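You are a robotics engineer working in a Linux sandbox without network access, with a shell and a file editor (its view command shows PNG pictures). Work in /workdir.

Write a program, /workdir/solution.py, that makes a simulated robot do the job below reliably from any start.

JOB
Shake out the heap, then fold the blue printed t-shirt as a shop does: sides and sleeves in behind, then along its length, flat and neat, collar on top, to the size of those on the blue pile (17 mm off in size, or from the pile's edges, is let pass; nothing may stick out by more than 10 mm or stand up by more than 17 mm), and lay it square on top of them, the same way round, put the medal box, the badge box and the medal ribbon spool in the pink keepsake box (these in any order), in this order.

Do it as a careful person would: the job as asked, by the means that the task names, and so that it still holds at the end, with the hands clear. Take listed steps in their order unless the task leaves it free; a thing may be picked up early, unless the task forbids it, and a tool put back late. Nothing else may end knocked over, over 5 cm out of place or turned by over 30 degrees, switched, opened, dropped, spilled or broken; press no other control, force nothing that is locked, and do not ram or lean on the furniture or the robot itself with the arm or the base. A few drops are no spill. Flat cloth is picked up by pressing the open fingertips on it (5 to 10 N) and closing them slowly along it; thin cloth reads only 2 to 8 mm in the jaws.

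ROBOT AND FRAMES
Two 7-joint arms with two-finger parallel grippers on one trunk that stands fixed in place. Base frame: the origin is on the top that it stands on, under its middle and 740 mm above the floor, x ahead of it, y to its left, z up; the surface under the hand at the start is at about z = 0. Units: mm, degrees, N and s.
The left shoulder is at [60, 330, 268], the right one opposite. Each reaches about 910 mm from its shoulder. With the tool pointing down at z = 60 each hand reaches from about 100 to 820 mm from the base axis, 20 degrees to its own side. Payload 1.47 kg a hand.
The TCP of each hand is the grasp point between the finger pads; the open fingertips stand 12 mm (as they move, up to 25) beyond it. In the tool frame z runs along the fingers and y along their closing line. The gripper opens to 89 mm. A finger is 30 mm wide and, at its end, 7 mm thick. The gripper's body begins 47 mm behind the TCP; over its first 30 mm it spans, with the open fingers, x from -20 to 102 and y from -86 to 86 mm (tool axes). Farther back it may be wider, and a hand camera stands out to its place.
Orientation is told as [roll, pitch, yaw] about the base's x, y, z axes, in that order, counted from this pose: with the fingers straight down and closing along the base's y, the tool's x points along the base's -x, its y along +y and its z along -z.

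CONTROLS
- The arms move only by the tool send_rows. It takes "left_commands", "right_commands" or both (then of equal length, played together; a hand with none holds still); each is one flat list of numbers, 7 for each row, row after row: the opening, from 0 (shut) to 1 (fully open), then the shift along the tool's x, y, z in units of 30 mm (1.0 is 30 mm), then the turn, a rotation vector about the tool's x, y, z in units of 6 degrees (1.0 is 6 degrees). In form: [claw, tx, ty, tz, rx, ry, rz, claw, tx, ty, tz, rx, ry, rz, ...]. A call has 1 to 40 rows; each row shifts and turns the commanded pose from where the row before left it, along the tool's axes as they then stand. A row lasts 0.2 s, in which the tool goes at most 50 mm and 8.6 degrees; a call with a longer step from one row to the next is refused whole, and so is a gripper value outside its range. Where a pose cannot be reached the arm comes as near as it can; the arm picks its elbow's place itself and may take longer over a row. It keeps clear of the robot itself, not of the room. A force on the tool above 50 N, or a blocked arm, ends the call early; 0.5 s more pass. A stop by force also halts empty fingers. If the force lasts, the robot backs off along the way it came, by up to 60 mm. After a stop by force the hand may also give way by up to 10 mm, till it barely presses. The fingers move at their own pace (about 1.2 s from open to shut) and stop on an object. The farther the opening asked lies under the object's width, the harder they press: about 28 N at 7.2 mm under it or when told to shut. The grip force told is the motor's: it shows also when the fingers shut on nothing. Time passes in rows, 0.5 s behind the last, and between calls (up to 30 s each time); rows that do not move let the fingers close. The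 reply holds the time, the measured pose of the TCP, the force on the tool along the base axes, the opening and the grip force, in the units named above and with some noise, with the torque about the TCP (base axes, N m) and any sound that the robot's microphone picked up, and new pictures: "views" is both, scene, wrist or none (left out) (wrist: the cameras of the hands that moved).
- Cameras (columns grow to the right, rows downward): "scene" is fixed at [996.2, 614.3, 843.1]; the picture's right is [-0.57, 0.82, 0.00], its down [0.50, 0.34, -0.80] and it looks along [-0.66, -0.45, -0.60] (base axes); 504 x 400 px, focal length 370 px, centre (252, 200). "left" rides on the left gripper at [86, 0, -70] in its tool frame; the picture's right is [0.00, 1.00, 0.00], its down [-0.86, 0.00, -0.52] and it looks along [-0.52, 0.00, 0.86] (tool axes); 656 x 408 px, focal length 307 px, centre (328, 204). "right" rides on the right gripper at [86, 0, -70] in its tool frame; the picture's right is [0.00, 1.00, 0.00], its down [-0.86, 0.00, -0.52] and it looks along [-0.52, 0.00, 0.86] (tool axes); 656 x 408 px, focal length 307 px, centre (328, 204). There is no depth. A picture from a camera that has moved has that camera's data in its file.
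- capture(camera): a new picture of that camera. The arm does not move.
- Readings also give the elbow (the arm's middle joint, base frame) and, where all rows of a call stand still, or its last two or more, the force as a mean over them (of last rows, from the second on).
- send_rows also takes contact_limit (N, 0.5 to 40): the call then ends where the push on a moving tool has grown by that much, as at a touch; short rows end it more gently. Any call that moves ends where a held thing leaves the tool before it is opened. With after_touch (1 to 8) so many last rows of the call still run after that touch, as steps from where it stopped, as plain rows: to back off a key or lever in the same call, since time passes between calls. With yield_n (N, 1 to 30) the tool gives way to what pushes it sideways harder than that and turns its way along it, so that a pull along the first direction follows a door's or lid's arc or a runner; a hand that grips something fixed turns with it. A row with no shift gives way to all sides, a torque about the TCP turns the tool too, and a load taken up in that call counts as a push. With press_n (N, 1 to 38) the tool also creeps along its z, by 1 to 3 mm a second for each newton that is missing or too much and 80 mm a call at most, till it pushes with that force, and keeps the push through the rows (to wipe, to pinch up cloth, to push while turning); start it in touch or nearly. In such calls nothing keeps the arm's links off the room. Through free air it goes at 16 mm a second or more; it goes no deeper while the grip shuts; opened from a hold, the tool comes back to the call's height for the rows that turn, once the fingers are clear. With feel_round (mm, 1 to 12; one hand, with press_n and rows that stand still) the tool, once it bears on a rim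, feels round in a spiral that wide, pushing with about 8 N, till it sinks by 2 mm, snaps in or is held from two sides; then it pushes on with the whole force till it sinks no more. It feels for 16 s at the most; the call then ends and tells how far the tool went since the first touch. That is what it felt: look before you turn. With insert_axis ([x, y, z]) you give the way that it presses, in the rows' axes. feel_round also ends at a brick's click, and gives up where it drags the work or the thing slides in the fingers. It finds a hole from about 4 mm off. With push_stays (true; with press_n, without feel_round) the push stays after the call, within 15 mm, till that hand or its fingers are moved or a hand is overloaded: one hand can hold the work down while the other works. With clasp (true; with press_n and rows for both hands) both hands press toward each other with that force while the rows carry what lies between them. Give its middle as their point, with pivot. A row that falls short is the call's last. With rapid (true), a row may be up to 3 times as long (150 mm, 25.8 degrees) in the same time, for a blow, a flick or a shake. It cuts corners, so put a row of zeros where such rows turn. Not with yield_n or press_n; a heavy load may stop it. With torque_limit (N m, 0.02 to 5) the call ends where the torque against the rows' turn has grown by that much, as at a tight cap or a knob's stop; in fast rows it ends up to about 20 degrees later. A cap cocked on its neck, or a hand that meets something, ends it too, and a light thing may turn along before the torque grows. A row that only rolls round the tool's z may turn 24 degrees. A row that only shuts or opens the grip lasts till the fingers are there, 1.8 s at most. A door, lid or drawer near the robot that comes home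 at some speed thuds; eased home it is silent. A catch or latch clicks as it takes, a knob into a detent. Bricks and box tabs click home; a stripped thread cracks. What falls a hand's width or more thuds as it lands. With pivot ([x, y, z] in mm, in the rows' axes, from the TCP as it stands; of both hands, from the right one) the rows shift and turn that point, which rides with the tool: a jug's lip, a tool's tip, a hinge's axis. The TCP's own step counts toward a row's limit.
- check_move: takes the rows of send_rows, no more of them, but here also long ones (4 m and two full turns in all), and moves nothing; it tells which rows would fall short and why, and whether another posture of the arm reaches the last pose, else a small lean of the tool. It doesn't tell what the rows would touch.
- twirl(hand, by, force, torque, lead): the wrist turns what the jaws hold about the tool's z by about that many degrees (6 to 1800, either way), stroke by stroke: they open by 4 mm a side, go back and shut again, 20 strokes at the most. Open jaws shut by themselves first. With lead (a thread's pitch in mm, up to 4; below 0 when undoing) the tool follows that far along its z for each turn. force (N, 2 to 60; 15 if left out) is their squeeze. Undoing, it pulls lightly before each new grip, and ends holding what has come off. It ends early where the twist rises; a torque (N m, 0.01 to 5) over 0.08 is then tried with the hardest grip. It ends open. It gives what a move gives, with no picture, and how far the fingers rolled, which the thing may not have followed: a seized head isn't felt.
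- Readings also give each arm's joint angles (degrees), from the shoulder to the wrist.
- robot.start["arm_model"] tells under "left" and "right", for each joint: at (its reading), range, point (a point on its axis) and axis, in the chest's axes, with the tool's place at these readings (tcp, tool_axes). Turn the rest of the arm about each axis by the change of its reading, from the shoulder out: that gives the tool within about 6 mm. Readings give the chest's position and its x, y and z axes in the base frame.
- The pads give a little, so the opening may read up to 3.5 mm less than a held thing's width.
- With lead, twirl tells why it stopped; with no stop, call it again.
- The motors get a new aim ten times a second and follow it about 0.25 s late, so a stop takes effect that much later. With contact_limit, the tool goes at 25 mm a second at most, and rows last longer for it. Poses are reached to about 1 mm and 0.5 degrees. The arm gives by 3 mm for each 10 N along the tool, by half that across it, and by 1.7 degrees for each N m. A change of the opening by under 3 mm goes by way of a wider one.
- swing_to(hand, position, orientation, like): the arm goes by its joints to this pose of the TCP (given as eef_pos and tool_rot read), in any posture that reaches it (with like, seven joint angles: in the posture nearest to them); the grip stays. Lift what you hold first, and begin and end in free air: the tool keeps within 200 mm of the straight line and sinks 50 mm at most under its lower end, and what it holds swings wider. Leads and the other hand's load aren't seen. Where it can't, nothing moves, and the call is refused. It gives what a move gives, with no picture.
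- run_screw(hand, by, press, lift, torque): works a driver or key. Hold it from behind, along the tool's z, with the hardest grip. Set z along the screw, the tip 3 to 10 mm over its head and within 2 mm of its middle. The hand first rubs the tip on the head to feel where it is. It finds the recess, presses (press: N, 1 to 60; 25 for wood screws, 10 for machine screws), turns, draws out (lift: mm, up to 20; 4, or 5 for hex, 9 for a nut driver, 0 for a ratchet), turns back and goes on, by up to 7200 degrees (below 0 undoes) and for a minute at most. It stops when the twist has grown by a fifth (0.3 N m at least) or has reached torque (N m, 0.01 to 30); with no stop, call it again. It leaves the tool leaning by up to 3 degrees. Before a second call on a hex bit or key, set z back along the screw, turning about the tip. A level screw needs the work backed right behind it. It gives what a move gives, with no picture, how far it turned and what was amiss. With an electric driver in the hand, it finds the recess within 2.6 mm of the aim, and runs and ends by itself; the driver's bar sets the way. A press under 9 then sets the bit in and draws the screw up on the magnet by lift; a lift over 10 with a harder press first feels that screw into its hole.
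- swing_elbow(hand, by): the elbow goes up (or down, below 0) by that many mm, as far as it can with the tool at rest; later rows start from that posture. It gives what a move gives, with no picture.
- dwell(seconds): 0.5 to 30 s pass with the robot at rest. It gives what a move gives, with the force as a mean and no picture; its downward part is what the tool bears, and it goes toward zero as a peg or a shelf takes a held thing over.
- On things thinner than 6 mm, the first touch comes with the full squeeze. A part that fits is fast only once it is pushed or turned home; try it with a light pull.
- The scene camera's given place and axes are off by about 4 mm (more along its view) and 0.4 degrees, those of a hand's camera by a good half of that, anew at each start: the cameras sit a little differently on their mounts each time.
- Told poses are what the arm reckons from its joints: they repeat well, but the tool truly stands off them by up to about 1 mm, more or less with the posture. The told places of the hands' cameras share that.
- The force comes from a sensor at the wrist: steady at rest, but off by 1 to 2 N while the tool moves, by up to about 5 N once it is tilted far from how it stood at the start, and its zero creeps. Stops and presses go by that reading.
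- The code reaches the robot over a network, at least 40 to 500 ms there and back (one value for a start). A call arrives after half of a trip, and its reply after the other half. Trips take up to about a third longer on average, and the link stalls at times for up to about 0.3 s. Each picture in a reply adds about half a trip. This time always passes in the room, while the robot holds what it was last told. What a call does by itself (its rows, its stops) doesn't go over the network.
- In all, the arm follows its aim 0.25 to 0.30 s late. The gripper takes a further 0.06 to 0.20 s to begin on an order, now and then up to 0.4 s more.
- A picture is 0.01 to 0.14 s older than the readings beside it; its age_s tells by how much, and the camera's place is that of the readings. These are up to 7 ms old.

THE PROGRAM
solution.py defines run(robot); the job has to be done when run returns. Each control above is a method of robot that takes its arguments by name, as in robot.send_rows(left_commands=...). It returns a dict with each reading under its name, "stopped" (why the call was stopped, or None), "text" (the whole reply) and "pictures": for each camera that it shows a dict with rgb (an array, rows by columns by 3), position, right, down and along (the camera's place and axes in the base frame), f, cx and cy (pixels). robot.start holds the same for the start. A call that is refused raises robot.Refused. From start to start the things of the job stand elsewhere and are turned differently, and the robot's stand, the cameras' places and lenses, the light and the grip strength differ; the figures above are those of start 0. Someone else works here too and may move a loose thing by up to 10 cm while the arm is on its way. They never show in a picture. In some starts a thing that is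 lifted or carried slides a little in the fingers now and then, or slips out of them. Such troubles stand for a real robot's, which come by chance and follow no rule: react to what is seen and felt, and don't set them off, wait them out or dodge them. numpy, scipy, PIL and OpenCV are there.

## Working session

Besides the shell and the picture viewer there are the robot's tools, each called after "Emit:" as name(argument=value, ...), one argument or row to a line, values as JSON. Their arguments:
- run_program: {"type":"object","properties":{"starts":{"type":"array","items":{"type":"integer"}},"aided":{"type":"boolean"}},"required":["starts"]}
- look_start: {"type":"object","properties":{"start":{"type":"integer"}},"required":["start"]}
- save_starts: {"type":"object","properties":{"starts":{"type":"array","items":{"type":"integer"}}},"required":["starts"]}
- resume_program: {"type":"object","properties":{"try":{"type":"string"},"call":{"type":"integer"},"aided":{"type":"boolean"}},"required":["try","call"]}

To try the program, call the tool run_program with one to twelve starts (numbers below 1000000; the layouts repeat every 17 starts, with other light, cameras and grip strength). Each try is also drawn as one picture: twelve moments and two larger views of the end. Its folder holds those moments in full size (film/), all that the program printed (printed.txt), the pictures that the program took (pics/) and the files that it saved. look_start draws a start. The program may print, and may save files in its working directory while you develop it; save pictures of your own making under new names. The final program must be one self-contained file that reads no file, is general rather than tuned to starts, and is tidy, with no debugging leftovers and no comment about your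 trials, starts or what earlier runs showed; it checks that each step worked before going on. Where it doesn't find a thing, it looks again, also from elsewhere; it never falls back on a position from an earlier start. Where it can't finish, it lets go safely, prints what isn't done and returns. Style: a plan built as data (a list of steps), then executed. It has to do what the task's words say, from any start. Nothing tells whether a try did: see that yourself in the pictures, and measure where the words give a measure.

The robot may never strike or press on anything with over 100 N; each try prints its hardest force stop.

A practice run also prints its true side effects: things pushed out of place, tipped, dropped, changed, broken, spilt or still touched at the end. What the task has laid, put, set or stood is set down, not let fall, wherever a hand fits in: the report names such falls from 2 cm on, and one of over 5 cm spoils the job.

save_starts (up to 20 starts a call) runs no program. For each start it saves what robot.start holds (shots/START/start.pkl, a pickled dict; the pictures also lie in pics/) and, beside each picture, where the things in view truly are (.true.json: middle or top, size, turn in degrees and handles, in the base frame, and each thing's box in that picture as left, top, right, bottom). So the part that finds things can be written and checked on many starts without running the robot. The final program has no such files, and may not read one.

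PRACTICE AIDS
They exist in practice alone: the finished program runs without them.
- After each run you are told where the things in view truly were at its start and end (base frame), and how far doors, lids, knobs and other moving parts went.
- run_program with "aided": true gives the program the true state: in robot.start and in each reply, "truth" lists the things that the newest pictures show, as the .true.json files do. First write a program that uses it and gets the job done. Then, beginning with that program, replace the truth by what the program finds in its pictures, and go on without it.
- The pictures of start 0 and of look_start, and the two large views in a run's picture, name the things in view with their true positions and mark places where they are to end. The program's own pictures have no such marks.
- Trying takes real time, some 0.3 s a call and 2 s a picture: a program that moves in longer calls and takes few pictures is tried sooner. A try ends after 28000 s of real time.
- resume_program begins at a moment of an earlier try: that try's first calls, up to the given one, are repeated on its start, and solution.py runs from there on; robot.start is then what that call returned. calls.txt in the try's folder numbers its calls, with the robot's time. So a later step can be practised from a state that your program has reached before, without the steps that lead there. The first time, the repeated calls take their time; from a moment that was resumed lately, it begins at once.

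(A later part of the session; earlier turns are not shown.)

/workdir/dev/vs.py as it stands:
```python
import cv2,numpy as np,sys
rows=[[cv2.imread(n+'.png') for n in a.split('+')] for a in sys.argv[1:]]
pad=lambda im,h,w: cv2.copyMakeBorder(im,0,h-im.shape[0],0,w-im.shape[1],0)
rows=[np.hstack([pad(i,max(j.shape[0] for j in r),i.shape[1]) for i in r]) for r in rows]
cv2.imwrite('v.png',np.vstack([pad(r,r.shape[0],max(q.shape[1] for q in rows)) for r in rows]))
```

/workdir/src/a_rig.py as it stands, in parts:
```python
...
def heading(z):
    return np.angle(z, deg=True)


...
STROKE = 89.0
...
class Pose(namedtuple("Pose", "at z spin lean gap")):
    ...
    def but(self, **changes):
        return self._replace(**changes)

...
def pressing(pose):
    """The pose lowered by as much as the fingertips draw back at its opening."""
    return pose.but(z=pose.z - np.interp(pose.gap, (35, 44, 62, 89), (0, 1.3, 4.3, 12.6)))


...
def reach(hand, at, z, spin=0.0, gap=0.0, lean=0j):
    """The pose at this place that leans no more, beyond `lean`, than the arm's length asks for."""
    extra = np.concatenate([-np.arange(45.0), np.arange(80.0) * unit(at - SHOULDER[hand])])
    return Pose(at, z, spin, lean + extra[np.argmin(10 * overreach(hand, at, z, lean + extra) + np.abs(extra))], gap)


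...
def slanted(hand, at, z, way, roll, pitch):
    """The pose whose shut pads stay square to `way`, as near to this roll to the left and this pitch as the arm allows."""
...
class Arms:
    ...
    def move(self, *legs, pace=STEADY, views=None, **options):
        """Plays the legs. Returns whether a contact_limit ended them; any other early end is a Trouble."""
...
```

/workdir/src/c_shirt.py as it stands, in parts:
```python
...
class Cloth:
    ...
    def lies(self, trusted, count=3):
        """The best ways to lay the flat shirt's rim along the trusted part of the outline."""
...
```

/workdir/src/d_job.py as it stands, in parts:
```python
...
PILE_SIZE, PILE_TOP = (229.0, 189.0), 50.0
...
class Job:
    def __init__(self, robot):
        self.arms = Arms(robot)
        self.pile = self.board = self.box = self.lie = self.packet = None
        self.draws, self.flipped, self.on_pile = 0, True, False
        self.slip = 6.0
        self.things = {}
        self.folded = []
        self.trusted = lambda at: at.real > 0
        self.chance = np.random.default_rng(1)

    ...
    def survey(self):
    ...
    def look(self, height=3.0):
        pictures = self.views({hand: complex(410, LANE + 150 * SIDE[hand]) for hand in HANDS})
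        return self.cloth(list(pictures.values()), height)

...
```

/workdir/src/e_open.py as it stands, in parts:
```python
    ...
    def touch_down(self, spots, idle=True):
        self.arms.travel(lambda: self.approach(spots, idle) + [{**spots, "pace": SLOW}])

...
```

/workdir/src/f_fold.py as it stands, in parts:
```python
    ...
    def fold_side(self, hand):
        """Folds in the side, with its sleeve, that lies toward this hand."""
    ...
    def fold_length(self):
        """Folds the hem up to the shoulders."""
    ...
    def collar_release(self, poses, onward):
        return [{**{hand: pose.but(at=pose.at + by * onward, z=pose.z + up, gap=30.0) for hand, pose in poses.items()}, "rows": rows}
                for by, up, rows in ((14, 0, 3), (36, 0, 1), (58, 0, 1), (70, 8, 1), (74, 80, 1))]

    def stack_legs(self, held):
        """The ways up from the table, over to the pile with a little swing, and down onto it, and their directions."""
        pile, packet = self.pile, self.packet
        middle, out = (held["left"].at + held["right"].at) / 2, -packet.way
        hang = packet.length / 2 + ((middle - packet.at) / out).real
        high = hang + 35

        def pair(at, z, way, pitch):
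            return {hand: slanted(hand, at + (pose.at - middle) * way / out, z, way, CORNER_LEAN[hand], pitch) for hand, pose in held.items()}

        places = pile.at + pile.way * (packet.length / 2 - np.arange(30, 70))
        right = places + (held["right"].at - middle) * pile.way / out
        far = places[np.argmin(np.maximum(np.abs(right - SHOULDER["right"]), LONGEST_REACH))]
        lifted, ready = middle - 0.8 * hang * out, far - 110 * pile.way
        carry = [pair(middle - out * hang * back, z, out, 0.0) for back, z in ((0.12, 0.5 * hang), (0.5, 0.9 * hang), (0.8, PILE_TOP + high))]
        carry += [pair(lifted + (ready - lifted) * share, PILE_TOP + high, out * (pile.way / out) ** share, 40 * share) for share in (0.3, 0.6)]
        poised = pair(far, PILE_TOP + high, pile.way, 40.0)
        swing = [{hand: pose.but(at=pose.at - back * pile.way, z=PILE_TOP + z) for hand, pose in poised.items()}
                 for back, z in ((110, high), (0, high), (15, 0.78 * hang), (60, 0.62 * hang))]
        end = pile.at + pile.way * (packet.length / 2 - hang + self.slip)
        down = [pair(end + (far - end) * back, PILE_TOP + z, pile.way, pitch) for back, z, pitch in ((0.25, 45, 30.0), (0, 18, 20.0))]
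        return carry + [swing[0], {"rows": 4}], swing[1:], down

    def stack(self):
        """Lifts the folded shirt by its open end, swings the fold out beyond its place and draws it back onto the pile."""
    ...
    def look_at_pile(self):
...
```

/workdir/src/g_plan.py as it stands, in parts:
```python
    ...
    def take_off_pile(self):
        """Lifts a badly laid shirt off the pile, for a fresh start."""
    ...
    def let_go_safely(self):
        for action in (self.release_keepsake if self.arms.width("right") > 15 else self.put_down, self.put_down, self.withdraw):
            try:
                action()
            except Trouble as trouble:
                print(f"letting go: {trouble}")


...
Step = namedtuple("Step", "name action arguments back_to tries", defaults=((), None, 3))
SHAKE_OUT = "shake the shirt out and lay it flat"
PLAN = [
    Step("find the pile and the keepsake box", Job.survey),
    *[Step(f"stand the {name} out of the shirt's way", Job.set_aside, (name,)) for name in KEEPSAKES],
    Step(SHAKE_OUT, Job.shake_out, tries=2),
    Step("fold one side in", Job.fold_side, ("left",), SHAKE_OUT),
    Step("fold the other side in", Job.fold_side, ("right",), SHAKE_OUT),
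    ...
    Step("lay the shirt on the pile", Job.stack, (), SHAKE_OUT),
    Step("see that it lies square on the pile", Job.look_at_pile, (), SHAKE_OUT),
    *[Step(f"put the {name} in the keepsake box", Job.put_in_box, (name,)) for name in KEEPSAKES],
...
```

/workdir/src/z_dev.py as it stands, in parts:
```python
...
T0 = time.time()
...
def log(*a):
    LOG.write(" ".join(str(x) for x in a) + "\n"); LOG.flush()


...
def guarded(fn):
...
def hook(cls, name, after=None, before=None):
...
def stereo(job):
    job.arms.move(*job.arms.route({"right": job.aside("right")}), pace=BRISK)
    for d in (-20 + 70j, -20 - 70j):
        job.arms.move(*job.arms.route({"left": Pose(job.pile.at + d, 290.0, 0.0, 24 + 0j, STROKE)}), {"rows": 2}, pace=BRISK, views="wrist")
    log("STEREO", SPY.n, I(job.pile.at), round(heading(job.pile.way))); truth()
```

View /workdir/dev/v.png

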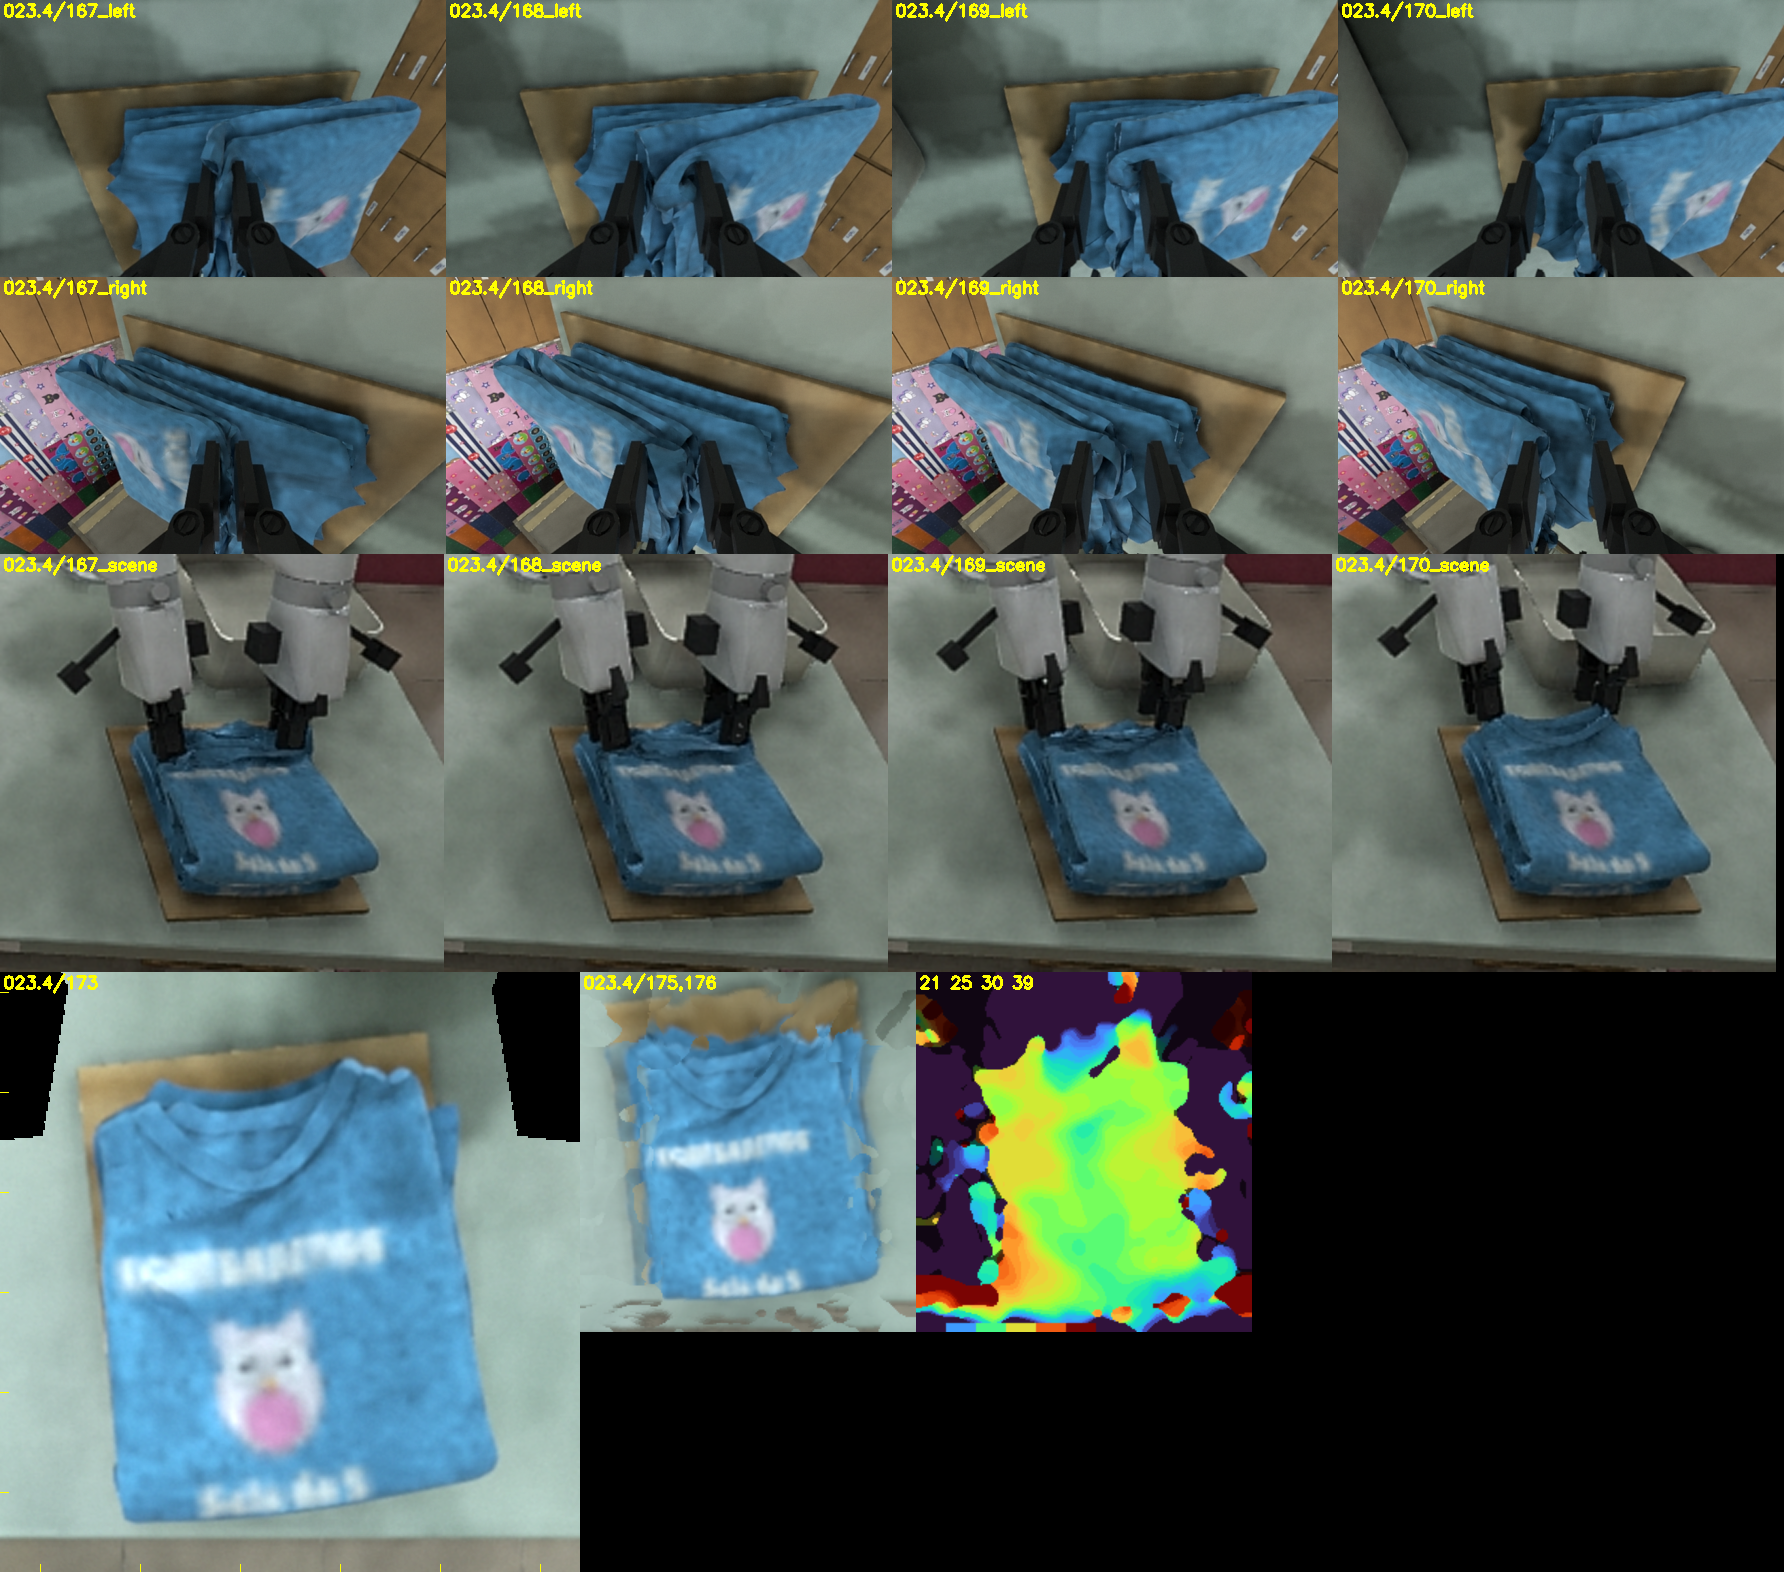

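```bash
cd /workdir
python3 - <<'E'
s=open('src/f_fold.py').read()
s=s.replace("((14, 0, 3), (36, 0, 1), (58, 0, 1), (70, 8, 1), (74, 80, 1))","((14, 0, 3), (64, 0, 3), (76, 8, 1), (80, 80, 1))")
s=s.replace(" - hang + self.slip)"," - hang)")
s=s.rstrip()+'''

    def pat_flat(self):
        packet = self.look_at_pile()
        places = [packet.at + packet.way * complex(along, across * sign) for along, sign in zip(np.linspace(92, -78, 6), (1, -1) * 3)
                  for across in (28, -28)]
        pats = [pressing(reach("left", at, PILE_TOP + 8, heading(packet.way), STROKE)) for at in places]
        self.touch_down({"left": pats[0]})
        self.arms.move(*[{"left": pat.but(z=pat.z + up), "rows": rows} for pat in pats for up, rows in ((36, 2), (0, 2), (0, 1), (36, 1))][3:],
                       {"left": pats[-1].but(z=PILE_TOP + 90)})
'''
open('src/f_fold.py','w').write(s)
s=open('src/d_job.py').read()
s=s.replace("        self.slip = 6.0\n","")
open('src/d_job.py','w').write(s)
s=open('src/g_plan.py').read()
s=s.replace('''    Step("see that it lies square''','''    Step("pat it flat", Job.pat_flat, (), SHAKE_OUT),
    Step("see that it lies square''')
open('src/g_plan.py','w').write(s)
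E
cat > dev/full.py <<'E'

class Enough(BaseException): pass
LIMIT = 3300
def _budget(job, *a, **k):
    if time.time() - T0 > LIMIT: raise Exception("wall budget used up")
hook(Job, "hang_from", before=_budget); hook(Job, "hang_by_tip", before=_budget)
def _logged(step):
    def action(job, *a):
        log("STEP", step.name, "call", SPY.n, "t", SPY.t); step.action(job, *a)
        if step.name in STEREO_AFTER: stereo(job)
    return step._replace(action=action)
STEREO_AFTER = ("lay the shirt on the pile", "pat it flat")
PLAN[:] = [_logged(s) for s in PLAN]
run = guarded(run)
E
sed -i 's/views="wrist")\n    log("STEREO"/XX/' src/z_dev.py; ./build.sh dev/full.py; cat > /tmp/m.py <<'E'
@guarded
def run(robot):
    job = Job(robot); job.survey(); job.flipped = False
    job.lie = job.look().lies(job.trusted)[0]
    job.fold_side("left"); job.fold_side("right"); job.fold_length(); job.stack(); stereo(job)
    job.pat_flat(); stereo(job); job.look_at_pile(); job.take_off_pile(); job.let_go_safely()
E
cp /tmp/m.py dev/e9.py; ./build.sh dev/e9.py; sh dev/m9.sh; ./build.sh dev/full.py; python3 dev/mock.py 4 3 runs/014_start4/pics/119 runs/014_start4/pics/122 2>&1 | tail -3;  grep -v "^  #" /tmp/runs/mock_start4/log.txt | cut -c1-200 | tail -20
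```

```text
ok, robot time 142.4
END t 142.4 wall 4
ok, robot time 119.6
LOOK 8 call 52 area 139336 own [[555,110,2],[482,93,1],[429,202,1],[531,32,1]] neck [383,126,2] top 113.0 open 0.2
BLOCK [411,86] 1 416 308 beyond 86 widths [412,441,304,303]
could not fold the shirt along its length: the folded shirt is 416 by 308 mm, and 86 mm stick out
STEP shake the shirt out and lay it flat call 55 t 88.6
LOOK 9 call 57 area 141644 own [[555,110,2],[482,93,1],[429,202,1],[531,32,1]] neck [383,126,2] top 113.0 open 0.2
LIE [(941, -91), (694, -84), (495, -98)] [193,93] down beyond 0 neck [[51,3],[-54,12]] hem 428 ext [[188,169],[236,236],[159,149],[156,158],[149,154]]
STEP fold one side in call 57 t 90.8
LOOK 10 call 58 area 141644 own [[555,110,2],[482,93,1],[429,202,1],[531,32,1]] neck [383,126,2] top 113.0 open 0.2
LIE [(948, -91)] [193,93] down beyond 0 neck [[51,3],[-54,12]] hem 428 ext [[188,169],[237,236],[159,149],[156,158],[149,154]]
PINCH fold_side r [322,308] z5 spin -1 lean 12 own [-218,125] l [604,233] z2 spin -1 lean 0 own [-148,408]
STEP fold the other side in call 63 t 102.4
LOOK 11 call 64 area 141644 own [[555,110,2],[482,93,1],[429,202,1],[531,32,1]] neck [383,126,2] top 113.0 open 0.2
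LIE [(603, -90)] [191,93] down beyond 12 neck [[51,5],[-54,14]] hem 430 ext [[189,162],[237,234],[161,147],[158,155],[152,150]]
PINCH fold_side l [294,-139] z5 spin -1 lean 12 own [231,105] r [598,-53] z2 spin -1 lean 0 own [142,408]
STEP fold the shirt along its length call 69 t 114.8
LOOK 12 call 70 area 139336 own [[555,110,2],[482,93,1],[429,202,1],[531,32,1]] neck [383,126,2] top 113.0 open 0.2
BLOCK [411,86] 1 416 308 beyond 86 widths [412,441,304,303]
could not fold the shirt along its length: the folded shirt is 416 by 308 mm, and 86 mm stick out
Not done: fold the shirt along its length; lay the shirt on the pile; pat it flat; see that it lies square on the pile; put the medal box in the keepsake box; put the badge box in the keepsake box; pu
END t 119.6 wall 9
```

Emit:
run_program(
  starts=[102,103,105,107,108,110,111,112,113,115,116,118],
  aided=true,
)

```text
start 102: the program ran to its end; ended at 426 s after 163 calls; force stops 0; side effects: none; picture: runs/024_start102/film.png
truly, at the start (base frame, mm): blue printed t-shirt middle [487.0, 107.0, 37.0], its own corners (two of the hem, then the upper outer ends) [[480.0, 64.0, 1.0], [461.0, 114.0, 2.0], [485.0, 209.0, 1.0], [546.0, 68.0, 1.0]], the middle of its top edge [469.0, 148.0, 41.0], 19% lying open; medal box middle [356.0, -198.0, 19.0], turned 70.0 degrees; keepsake box top [610.0, -263.0, 4.0], turned -13.0 degrees; badge box middle [380.0, -130.0, 20.0], turned 70.0 degrees; medal ribbon spool middle [441.0, -190.0, 21.0], turned 70.0 degrees; keepsake board middle [400.0, -175.0, 4.0], turned 70.0 degrees; folded blue t-shirt middle [496.0, 473.0, 39.0], turned 98.0 degrees; folded blue t-shirt middle [494.0, 470.0, 18.0], turned 96.0 degrees; shirt board middle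 [493.0, 471.0, 4.0], turned 97.0 degrees; pink keepsake box middle [610.0, -263.0, 23.0], turned -13.0 degrees
truly, at the end (base frame, mm): blue printed t-shirt middle [435.0, 1.0, 7.0], its own corners (two of the hem, then the upper outer ends) [[227.0, -111.0, 10.0], [217.0, 124.0, 7.0], [523.0, 227.0, 5.0], [565.0, -134.0, 10.0]], the middle of its top edge [624.0, 15.0, 2.0], 86% lying open; medal box middle [314.0, -410.0, 11.0], turned 90.0 degrees; keepsake box top [610.0, -263.0, 4.0], turned -13.0 degrees; badge box middle [396.0, -411.0, 12.0], turned 90.0 degrees; medal ribbon spool middle [474.0, -409.0, 13.0], turned 71.0 degrees

start 103: the program ran to its end; ended at 385 s after 147 calls; force stops 0; side effects: none; picture: runs/024_start103/film.png
truly, at the start (base frame, mm): blue printed t-shirt middle [453.0, 123.0, 37.0], its own corners (two of the hem, then the upper outer ends) [[460.0, 166.0, 1.0], [479.0, 116.0, 2.0], [455.0, 21.0, 1.0], [394.0, 162.0, 1.0]], the middle of its top edge [471.0, 81.0, 39.0], 19% lying open; medal box middle [408.0, -236.0, 19.0], turned 114.0 degrees; keepsake box top [471.0, -391.0, 4.0], turned 87.0 degrees; badge box middle [378.0, -170.0, 20.0], turned 114.0 degrees; medal ribbon spool middle [464.0, -171.0, 21.0], turned 114.0 degrees; keepsake board middle [424.0, -189.0, 4.0], turned 114.0 degrees; folded blue t-shirt middle [535.0, 414.0, 39.0], turned 82.0 degrees; folded blue t-shirt middle [532.0, 411.0, 18.0], turned 80.0 degrees; shirt board middle [531.0, 412.0, 4.0], turned 81.0 degrees; pink keepsake box middle [471.0, -391.0, 23.0], turned 87.0 degrees
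truly, at the end (base frame, mm): blue printed t-shirt middle [558.0, 410.0, 62.0], its own corners (two of the hem, then the upper outer ends) [[463.0, 372.0, 59.0], [473.0, 474.0, 60.0], [535.0, 380.0, 59.0], [552.0, 452.0, 62.0]], the middle of its top edge [449.0, 424.0, 51.0], 25% lying open; medal box middle [430.0, -401.0, 15.0], turned 87.0 degrees; keepsake box top [471.0, -391.0, 4.0], turned 87.0 degrees; badge box middle [513.0, -405.0, 16.0], turned 88.0 degrees; medal ribbon spool middle [476.0, -359.0, 17.0], turned -157.0 degrees; folded blue t-shirt middle [535.0, 414.0, 39.0], turned 82.0 degrees; folded blue t-shirt middle [532.0, 411.0, 18.0], turned 80.0 degrees; keepsake board middle [424.0, -189.0, 4.0], turned 114.0 degrees; shirt board middle [531.0, 412.0, 4.0], turned 81.0 degrees; pink keepsake box middle [471.0, -391.0, 23.0], turned 87.0 degrees

start 105: the program ran to its end; ended at 332 s after 132 calls; force stops 0; side effects: none; picture: runs/024_start105/film.png
truly, at the start (base frame, mm): blue printed t-shirt middle [487.0, 106.0, 37.0], its own corners (two of the hem, then the upper outer ends) [[480.0, 64.0, 1.0], [461.0, 114.0, 2.0], [485.0, 208.0, 1.0], [546.0, 67.0, 1.0]], the middle of its top edge [469.0, 148.0, 41.0], 19% lying open; medal box middle [490.0, -191.0, 19.0], turned 61.0 degrees; keepsake box top [538.0, -368.0, 4.0], turned 91.0 degrees; badge box middle [525.0, -128.0, 20.0], turned 61.0 degrees; medal ribbon spool middle [576.0, -197.0, 21.0], turned 61.0 degrees; keepsake board middle [537.0, -176.0, 4.0], turned 61.0 degrees; pink keepsake box middle [538.0, -368.0, 23.0], turned 91.0 degrees
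truly, at the end (base frame, mm): blue printed t-shirt middle [531.0, 456.0, 63.0], its own corners (two of the hem, then the upper outer ends) [[442.0, 410.0, 59.0], [471.0, 466.0, 57.0], [502.0, 425.0, 60.0], [523.0, 483.0, 60.0]], the middle of its top edge [427.0, 449.0, 51.0], 25% lying open; medal box middle [496.0, -382.0, 15.0], turned 90.0 degrees; keepsake box top [538.0, -368.0, 4.0], turned 91.0 degrees; badge box middle [579.0, -380.0, 16.0], turned 90.0 degrees; medal ribbon spool middle [537.0, -335.0, 17.0], turned -28.0 degrees; folded blue t-shirt middle [512.0, 456.0, 39.0], turned 88.0 degrees; folded blue t-shirt middle [509.0, 453.0, 18.0], turned 87.0 degrees; shirt board middle [509.0, 454.0, 4.0], turned 88.0 degrees; keepsake board middle [536.0, -177.0, 4.0], turned 62.0 degrees; pink keepsake box middle [538.0, -368.0, 23.0], turned 91.0 degrees

start 107: the program ran to its end; ended at 386 s after 148 calls; force stops 0; side effects: none; picture: runs/024_start107/film.png
truly, at the start (base frame, mm): blue printed t-shirt middle [453.0, 123.0, 37.0], its own corners (two of the hem, then the upper outer ends) [[460.0, 166.0, 1.0], [479.0, 116.0, 2.0], [455.0, 21.0, 1.0], [394.0, 162.0, 1.0]], the middle of its top edge [471.0, 81.0, 39.0], 19% lying open; medal box middle [480.0, -211.0, 19.0], turned -178.0 degrees; keepsake box top [522.0, -357.0, 4.0], turned 108.0 degrees; badge box middle [408.0, -213.0, 20.0], turned -178.0 degrees; medal ribbon spool middle [441.0, -134.0, 21.0], turned -178.0 degrees; keepsake board middle [443.0, -178.0, 4.0], turned -178.0 degrees; pink keepsake box middle [522.0, -357.0, 23.0], turned 108.0 degrees
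truly, at the end (base frame, mm): blue printed t-shirt middle [542.0, 476.0, 60.0], its own corners (two of the hem, then the upper outer ends) [[450.0, 433.0, 60.0], [449.0, 503.0, 62.0], [524.0, 433.0, 58.0], [513.0, 496.0, 58.0]], the middle of its top edge [435.0, 468.0, 53.0], 28% lying open; medal box middle [486.0, -382.0, 15.0], turned -71.0 degrees; keepsake box top [522.0, -357.0, 4.0], turned 108.0 degrees; badge box middle [566.0, -355.0, 16.0], turned -71.0 degrees; medal ribbon spool middle [509.0, -327.0, 17.0], turned 111.0 degrees; folded blue t-shirt middle [522.0, 477.0, 39.0], turned 93.0 degrees; folded blue t-shirt middle [519.0, 474.0, 18.0], turned 92.0 degrees; keepsake board middle [443.0, -178.0, 4.0], turned -178.0 degrees; shirt board middle [519.0, 475.0, 4.0], turned 93.0 degrees; pink keepsake box middle [522.0, -357.0, 23.0], turned 108.0 degrees

start 108: the program ran to its end; ended at 376 s after 138 calls; force stops 0; side effects: none; picture: runs/024_start108/film.png
truly, at the start (base frame, mm): blue printed t-shirt middle [487.0, 106.0, 37.0], its own corners (two of the hem, then the upper outer ends) [[480.0, 64.0, 1.0], [461.0, 114.0, 2.0], [485.0, 208.0, 1.0], [546.0, 67.0, 1.0]], the middle of its top edge [469.0, 148.0, 41.0], 19% lying open; medal box middle [454.0, -211.0, 19.0], turned 147.0 degrees; keepsake box top [502.0, -391.0, 4.0], turned 88.0 degrees; badge box middle [393.0, -172.0, 20.0], turned 147.0 degrees; medal ribbon spool middle [466.0, -126.0, 21.0], turned 147.0 degrees; keepsake board middle [442.0, -163.0, 4.0], turned 147.0 degrees; folded blue t-shirt middle [524.0, 399.0, 39.0], turned 78.0 degrees; pink keepsake box middle [502.0, -391.0, 23.0], turned 88.0 degrees
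truly, at the end (base frame, mm): blue printed t-shirt middle [529.0, 398.0, 62.0], its own corners (two of the hem, then the upper outer ends) [[445.0, 370.0, 57.0], [454.0, 462.0, 55.0], [510.0, 362.0, 62.0], [505.0, 423.0, 54.0]], the middle of its top edge [426.0, 401.0, 51.0], 25% lying open; medal box middle [453.0, -401.0, 15.0], turned -2.0 degrees; keepsake box top [502.0, -391.0, 4.0], turned 88.0 degrees; badge box middle [543.0, -404.0, 16.0], turned 88.0 degrees; medal ribbon spool middle [500.0, -354.0, 17.0], turned -123.0 degrees; folded blue t-shirt middle [523.0, 399.0, 39.0], turned 78.0 degrees; folded blue t-shirt middle [520.0, 397.0, 18.0], turned 77.0 degrees; keepsake board middle [442.0, -162.0, 4.0], turned 147.0 degrees; shirt board middle [520.0, 398.0, 4.0], turned 77.0 degrees; pink keepsake box middle [502.0, -391.0, 23.0], turned 88.0 degrees

start 110: the program ran to its end; ended at 385 s after 124 calls; force stops 0; side effects: none; picture: runs/024_start110/film.png
truly, at the start (base frame, mm): blue printed t-shirt middle [475.0, 102.0, 33.0], its own corners (two of the hem, then the upper outer ends) [[555.0, 110.0, 2.0], [482.0, 93.0, 1.0], [429.0, 202.0, 1.0], [531.0, 32.0, 1.0]], the middle of its top edge [383.0, 126.0, 2.0], 20% lying open; medal box middle [499.0, -158.0, 19.0], turned -168.0 degrees; keepsake box top [548.0, -352.0, 4.0], turned 101.0 degrees; badge box middle [429.0, -173.0, 20.0], turned -168.0 degrees; medal ribbon spool middle [448.0, -89.0, 21.0], turned -168.0 degrees; keepsake board middle [457.0, -132.0, 4.0], turned -168.0 degrees; folded blue t-shirt middle [485.0, 494.0, 39.0], turned 98.0 degrees; folded blue t-shirt middle [483.0, 490.0, 18.0], turned 97.0 degrees; shirt board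 middle [482.0, 491.0, 4.0], turned 97.0 degrees; pink keepsake box middle [548.0, -352.0, 23.0], turned 101.0 degrees
truly, at the end (base frame, mm): blue printed t-shirt middle [425.0, -90.0, 7.0], its own corners (two of the hem, then the upper outer ends) [[196.0, -231.0, 2.0], [224.0, 72.0, 6.0], [578.0, 85.0, 8.0], [487.0, -285.0, 6.0]], the middle of its top edge [602.0, -96.0, 2.0], 86% lying open; medal box middle [314.0, -410.0, 11.0], turned -90.0 degrees; keepsake box top [548.0, -355.0, 4.0], turned 102.0 degrees; badge box middle [383.0, -410.0, 12.0], turned -90.0 degrees; medal ribbon spool middle [334.0, -339.0, 13.0], turned -168.0 degrees; folded blue t-shirt middle [485.0, 494.0, 39.0], turned 98.0 degrees; folded blue t-shirt middle [483.0, 490.0, 18.0], turned 97.0 degrees; shirt board middle [482.0, 491.0, 4.0], turned 97.0 degrees; pink keepsake box middle [548.0, -355.0, 23.0], turned 102.0 degrees

start 111: the program ran to its end; ended at 258 s after 107 calls; force stops 0; side effects: none; picture: runs/024_start111/film.png
truly, at the start (base frame, mm): blue printed t-shirt middle [487.0, 106.0, 37.0], its own corners (two of the hem, then the upper outer ends) [[480.0, 64.0, 1.0], [461.0, 114.0, 2.0], [485.0, 208.0, 1.0], [546.0, 67.0, 1.0]], the middle of its top edge [469.0, 148.0, 41.0], 19% lying open; medal box middle [464.0, -120.0, 19.0], turned 38.0 degrees; keepsake box top [496.0, -318.0, 4.0], turned 97.0 degrees; badge box middle [520.0, -76.0, 20.0], turned 38.0 degrees; medal ribbon spool middle [541.0, -159.0, 21.0], turned 38.0 degrees; folded blue t-shirt middle [504.0, 452.0, 39.0], turned 64.0 degrees; folded blue t-shirt middle [500.0, 450.0, 18.0], turned 63.0 degrees; shirt board middle [499.0, 452.0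, 4.0], turned 64.0 degrees; keepsake board middle [513.0, -125.0, 4.0], turned 38.0 degrees; pink keepsake box middle [496.0, -318.0, 23.0], turned 97.0 degrees
truly, at the end (base frame, mm): blue printed t-shirt middle [438.0, 53.0, 5.0], its own corners (two of the hem, then the upper outer ends) [[230.0, -108.0, 3.0], [208.0, 194.0, 10.0], [535.0, 289.0, 10.0], [534.0, -162.0, 15.0]], the middle of its top edge [637.0, 60.0, 3.0], 97% lying open; medal box middle [310.0, -410.0, 11.0], turned 90.0 degrees; keepsake box top [496.0, -318.0, 4.0], turned 97.0 degrees; badge box middle [351.0, -349.0, 12.0], turned 90.0 degrees; medal ribbon spool middle [639.0, -411.0, 13.0], turned 39.0 degrees; folded blue t-shirt middle [504.0, 452.0, 39.0], turned 64.0 degrees; folded blue t-shirt middle [500.0, 450.0, 18.0], turned 63.0 degrees; pink keepsake box middle [496.0, -318.0, 23.0], turned 97.0 degrees; shirt board middle [499.0, 452.0, 4.0], turned 64.0 degrees

start 112: the program ran to its end; ended at 400 s after 156 calls; force stops 0; side effects: none; picture: runs/024_start112/film.png
truly, at the start (base frame, mm): blue printed t-shirt middle [475.0, 102.0, 33.0], its own corners (two of the hem, then the upper outer ends) [[555.0, 110.0, 2.0], [482.0, 93.0, 1.0], [429.0, 202.0, 1.0], [531.0, 32.0, 1.0]], the middle of its top edge [383.0, 126.0, 2.0], 20% lying open; medal box middle [496.0, -179.0, 19.0], turned 75.0 degrees; keepsake box top [585.0, -383.0, 4.0], turned 102.0 degrees; badge box middle [515.0, -109.0, 20.0], turned 75.0 degrees; medal ribbon spool middle [581.0, -165.0, 21.0], turned 75.0 degrees; keepsake board middle [538.0, -153.0, 4.0], turned 75.0 degrees; folded blue t-shirt middle [495.0, 401.0, 39.0], turned 82.0 degrees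; folded blue t-shirt middle [492.0, 399.0, 18.0], turned 81.0 degrees; shirt board middle [491.0, 400.0, 4.0], turned 81.0 degrees; pink keepsake box middle [585.0, -383.0, 23.0], turned 102.0 degrees
truly, at the end (base frame, mm): blue printed t-shirt middle [510.0, 394.0, 62.0], its own corners (two of the hem, then the upper outer ends) [[417.0, 367.0, 60.0], [439.0, 452.0, 61.0], [480.0, 352.0, 62.0], [506.0, 445.0, 59.0]], the middle of its top edge [405.0, 415.0, 51.0], 26% lying open; medal box middle [546.0, -409.0, 15.0], turned 102.0 degrees; keepsake box top [586.0, -383.0, 4.0], turned 102.0 degrees; badge box middle [629.0, -390.0, 16.0], turned 103.0 degrees; medal ribbon spool middle [577.0, -356.0, 17.0], turned -4.0 degrees; folded blue t-shirt middle [495.0, 403.0, 39.0], turned 84.0 degrees; folded blue t-shirt middle [492.0, 400.0, 18.0], turned 82.0 degrees; shirt board middle [491.0, 400.0, 4.0], turned 81.0 degrees; keepsake board middle [538.0, -155.0, 4.0], turned 75.0 degrees

start 113: the program ran to its end; ended at 610 s after 199 calls; force stops 0; side effects: none; picture: runs/024_start113/film.png
truly, at the start (base frame, mm): blue printed t-shirt middle [475.0, 102.0, 33.0], its own corners (two of the hem, then the upper outer ends) [[555.0, 110.0, 2.0], [482.0, 93.0, 1.0], [429.0, 202.0, 1.0], [531.0, 32.0, 1.0]], the middle of its top edge [383.0, 126.0, 2.0], 20% lying open; medal box middle [403.0, -223.0, 19.0], turned 161.0 degrees; keepsake box top [503.0, -375.0, 4.0], turned 88.0 degrees; badge box middle [334.0, -200.0, 20.0], turned 161.0 degrees; medal ribbon spool middle [393.0, -138.0, 21.0], turned 161.0 degrees; folded blue t-shirt middle [477.0, 399.0, 39.0], turned 85.0 degrees; folded blue t-shirt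 middle [474.0, 396.0, 18.0], turned 84.0 degrees; shirt board middle [473.0, 397.0, 4.0], turned 84.0 degrees; keepsake board middle [379.0, -180.0, 4.0], turned 161.0 degrees
truly, at the end (base frame, mm): blue printed t-shirt middle [489.0, 398.0, 62.0], its own corners (two of the hem, then the upper outer ends) [[429.0, 331.0, 55.0], [425.0, 472.0, 51.0], [423.0, 492.0, 54.0], [482.0, 352.0, 66.0]], the middle of its top edge [380.0, 417.0, 51.0], 30% lying open; medal box middle [460.0, -385.0, 15.0], turned 178.0 degrees; keepsake box top [503.0, -375.0, 4.0], turned 88.0 degrees; badge box middle [546.0, -388.0, 16.0], turned 89.0 degrees; medal ribbon spool middle [503.0, -338.0, 17.0], turned -110.0 degrees; folded blue t-shirt middle [476.0, 399.0, 39.0], turned 85.0 degrees; folded blue t-shirt middle [473.0, 396.0, 18.0], turned 84.0 degrees; shirt board middle [473.0, 397.0, 4.0], turned 84.0 degrees; keepsake board middle [379.0, -180.0, 4.0], turned 161.0 degrees; pink keepsake box middle [503.0, -375.0, 23.0], turned 88.0 degrees

start 115: the program ran to its end; ended at 398 s after 156 calls; force stops 0; side effects: none; picture: runs/024_start115/film.png
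truly, at the start (base frame, mm): blue printed t-shirt middle [475.0, 102.0, 33.0], its own corners (two of the hem, then the upper outer ends) [[555.0, 110.0, 2.0], [482.0, 93.0, 1.0], [429.0, 202.0, 1.0], [531.0, 32.0, 1.0]], the middle of its top edge [383.0, 126.0, 2.0], 20% lying open; medal box middle [417.0, -193.0, 19.0], turned 65.0 degrees; keepsake box top [521.0, -379.0, 4.0], turned 67.0 degrees; badge box middle [447.0, -128.0, 20.0], turned 65.0 degrees; medal ribbon spool middle [503.0, -194.0, 21.0], turned 65.0 degrees; keepsake board middle [463.0, -175.0, 4.0], turned 65.0 degrees; folded blue t-shirt middle [516.0, 442.0, 39.0], turned 81.0 degrees; folded blue t-shirt middle [513.0, 439.0, 18.0], turned 79.0 degrees; shirt board middle [512.0, 440.0, 4.0], turned 80.0 degrees; pink keepsake box middle [521.0, -379.0, 23.0], turned 67.0 degrees
truly, at the end (base frame, mm): blue printed t-shirt middle [523.0, 439.0, 62.0], its own corners (two of the hem, then the upper outer ends) [[436.0, 417.0, 62.0], [449.0, 481.0, 62.0], [504.0, 418.0, 60.0], [505.0, 489.0, 64.0]], the middle of its top edge [423.0, 458.0, 51.0], 24% lying open; medal box middle [479.0, -375.0, 15.0], turned 67.0 degrees; keepsake box top [521.0, -379.0, 4.0], turned 67.0 degrees; badge box middle [555.0, -409.0, 16.0], turned 67.0 degrees; medal ribbon spool middle [535.0, -348.0, 17.0], turned 131.0 degrees; folded blue t-shirt middle [516.0, 442.0, 39.0], turned 81.0 degrees; folded blue t-shirt middle [513.0, 439.0, 18.0], turned 79.0 degrees; keepsake board middle [463.0, -175.0, 4.0], turned 65.0 degrees; shirt board middle [512.0, 440.0, 4.0], turned 80.0 degrees; pink keepsake box middle [521.0, -379.0, 23.0], turned 67.0 degrees

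start 116: the program ran to its end; ended at 369 s after 139 calls; force stops 0; side effects: none; picture: runs/024_start116/film.png
truly, at the start (base frame, mm): blue printed t-shirt middle [453.0, 123.0, 37.0], its own corners (two of the hem, then the upper outer ends) [[460.0, 166.0, 1.0], [479.0, 116.0, 2.0], [455.0, 21.0, 1.0], [394.0, 162.0, 1.0]], the middle of its top edge [471.0, 81.0, 39.0], 19% lying open; medal box middle [444.0, -233.0, 19.0], turned 148.0 degrees; keepsake box top [571.0, -384.0, 4.0], turned 77.0 degrees; badge box middle [382.0, -195.0, 20.0], turned 148.0 degrees; medal ribbon spool middle [454.0, -148.0, 21.0], turned 148.0 degrees; keepsake board middle [431.0, -185.0, 4.0], turned 148.0 degrees; pink keepsake box middle [571.0, -384.0, 23.0], turned 77.0 degrees; folded blue t-shirt middle [526.0, 483.0, 39.0], turned 80.0 degrees; folded blue t-shirt middle [523.0, 480.0, 18.0], turned 78.0 degrees; shirt board middle [523.0, 481.0, 4.0], turned 79.0 degrees
truly, at the end (base frame, mm): blue printed t-shirt middle [537.0, 476.0, 62.0], its own corners (two of the hem, then the upper outer ends) [[449.0, 456.0, 65.0], [466.0, 515.0, 59.0], [512.0, 460.0, 72.0], [535.0, 463.0, 67.0]], the middle of its top edge [429.0, 501.0, 53.0], 27% lying open; medal box middle [529.0, -385.0, 15.0], turned 78.0 degrees; keepsake box top [572.0, -384.0, 4.0], turned 77.0 degrees; badge box middle [610.0, -402.0, 16.0], turned 77.0 degrees; medal ribbon spool middle [577.0, -345.0, 17.0], turned -133.0 degrees; folded blue t-shirt middle [526.0, 483.0, 39.0], turned 80.0 degrees; keepsake board middle [431.0, -185.0, 4.0], turned 148.0 degrees; folded blue t-shirt middle [523.0, 480.0, 18.0], turned 78.0 degrees; shirt board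 middle [522.0, 481.0, 4.0], turned 79.0 degrees

start 118: the program ran to its end; ended at 408 s after 130 calls; force stops 0; side effects: none; picture: runs/024_start118/film.png
truly, at the start (base frame, mm): blue printed t-shirt middle [487.0, 107.0, 37.0], its own corners (two of the hem, then the upper outer ends) [[480.0, 64.0, 1.0], [461.0, 114.0, 2.0], [485.0, 209.0, 1.0], [546.0, 68.0, 1.0]], the middle of its top edge [469.0, 148.0, 41.0], 19% lying open; medal box middle [492.0, -218.0, 19.0], turned -167.0 degrees; keepsake box top [548.0, -392.0, 4.0], turned 79.0 degrees; badge box middle [422.0, -234.0, 20.0], turned -167.0 degrees; medal ribbon spool middle [440.0, -150.0, 21.0], turned -167.0 degrees; folded blue t-shirt middle [516.0, 420.0, 39.0], turned 117.0 degrees; folded blue t-shirt middle [515.0, 416.0, 18.0], turned 116.0 degrees; keepsake board middle [450.0, -193.0, 4.0], turned -167.0 degrees; shirt board middle [514.0, 417.0, 4.0], turned 116.0 degrees
truly, at the end (base frame, mm): blue printed t-shirt middle [456.0, 102.0, 8.0], its own corners (two of the hem, then the upper outer ends) [[247.0, -28.0, 2.0], [231.0, 209.0, 9.0], [528.0, 261.0, 1.0], [595.0, -27.0, 8.0]], the middle of its top edge [646.0, 94.0, 2.0], 72% lying open; medal box middle [309.0, -410.0, 11.0], turned -90.0 degrees; keepsake box top [547.0, -402.0, 4.0], turned 80.0 degrees; badge box middle [388.0, -410.0, 12.0], turned -90.0 degrees; medal ribbon spool middle [349.0, -350.0, 13.0], turned -168.0 degrees
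```

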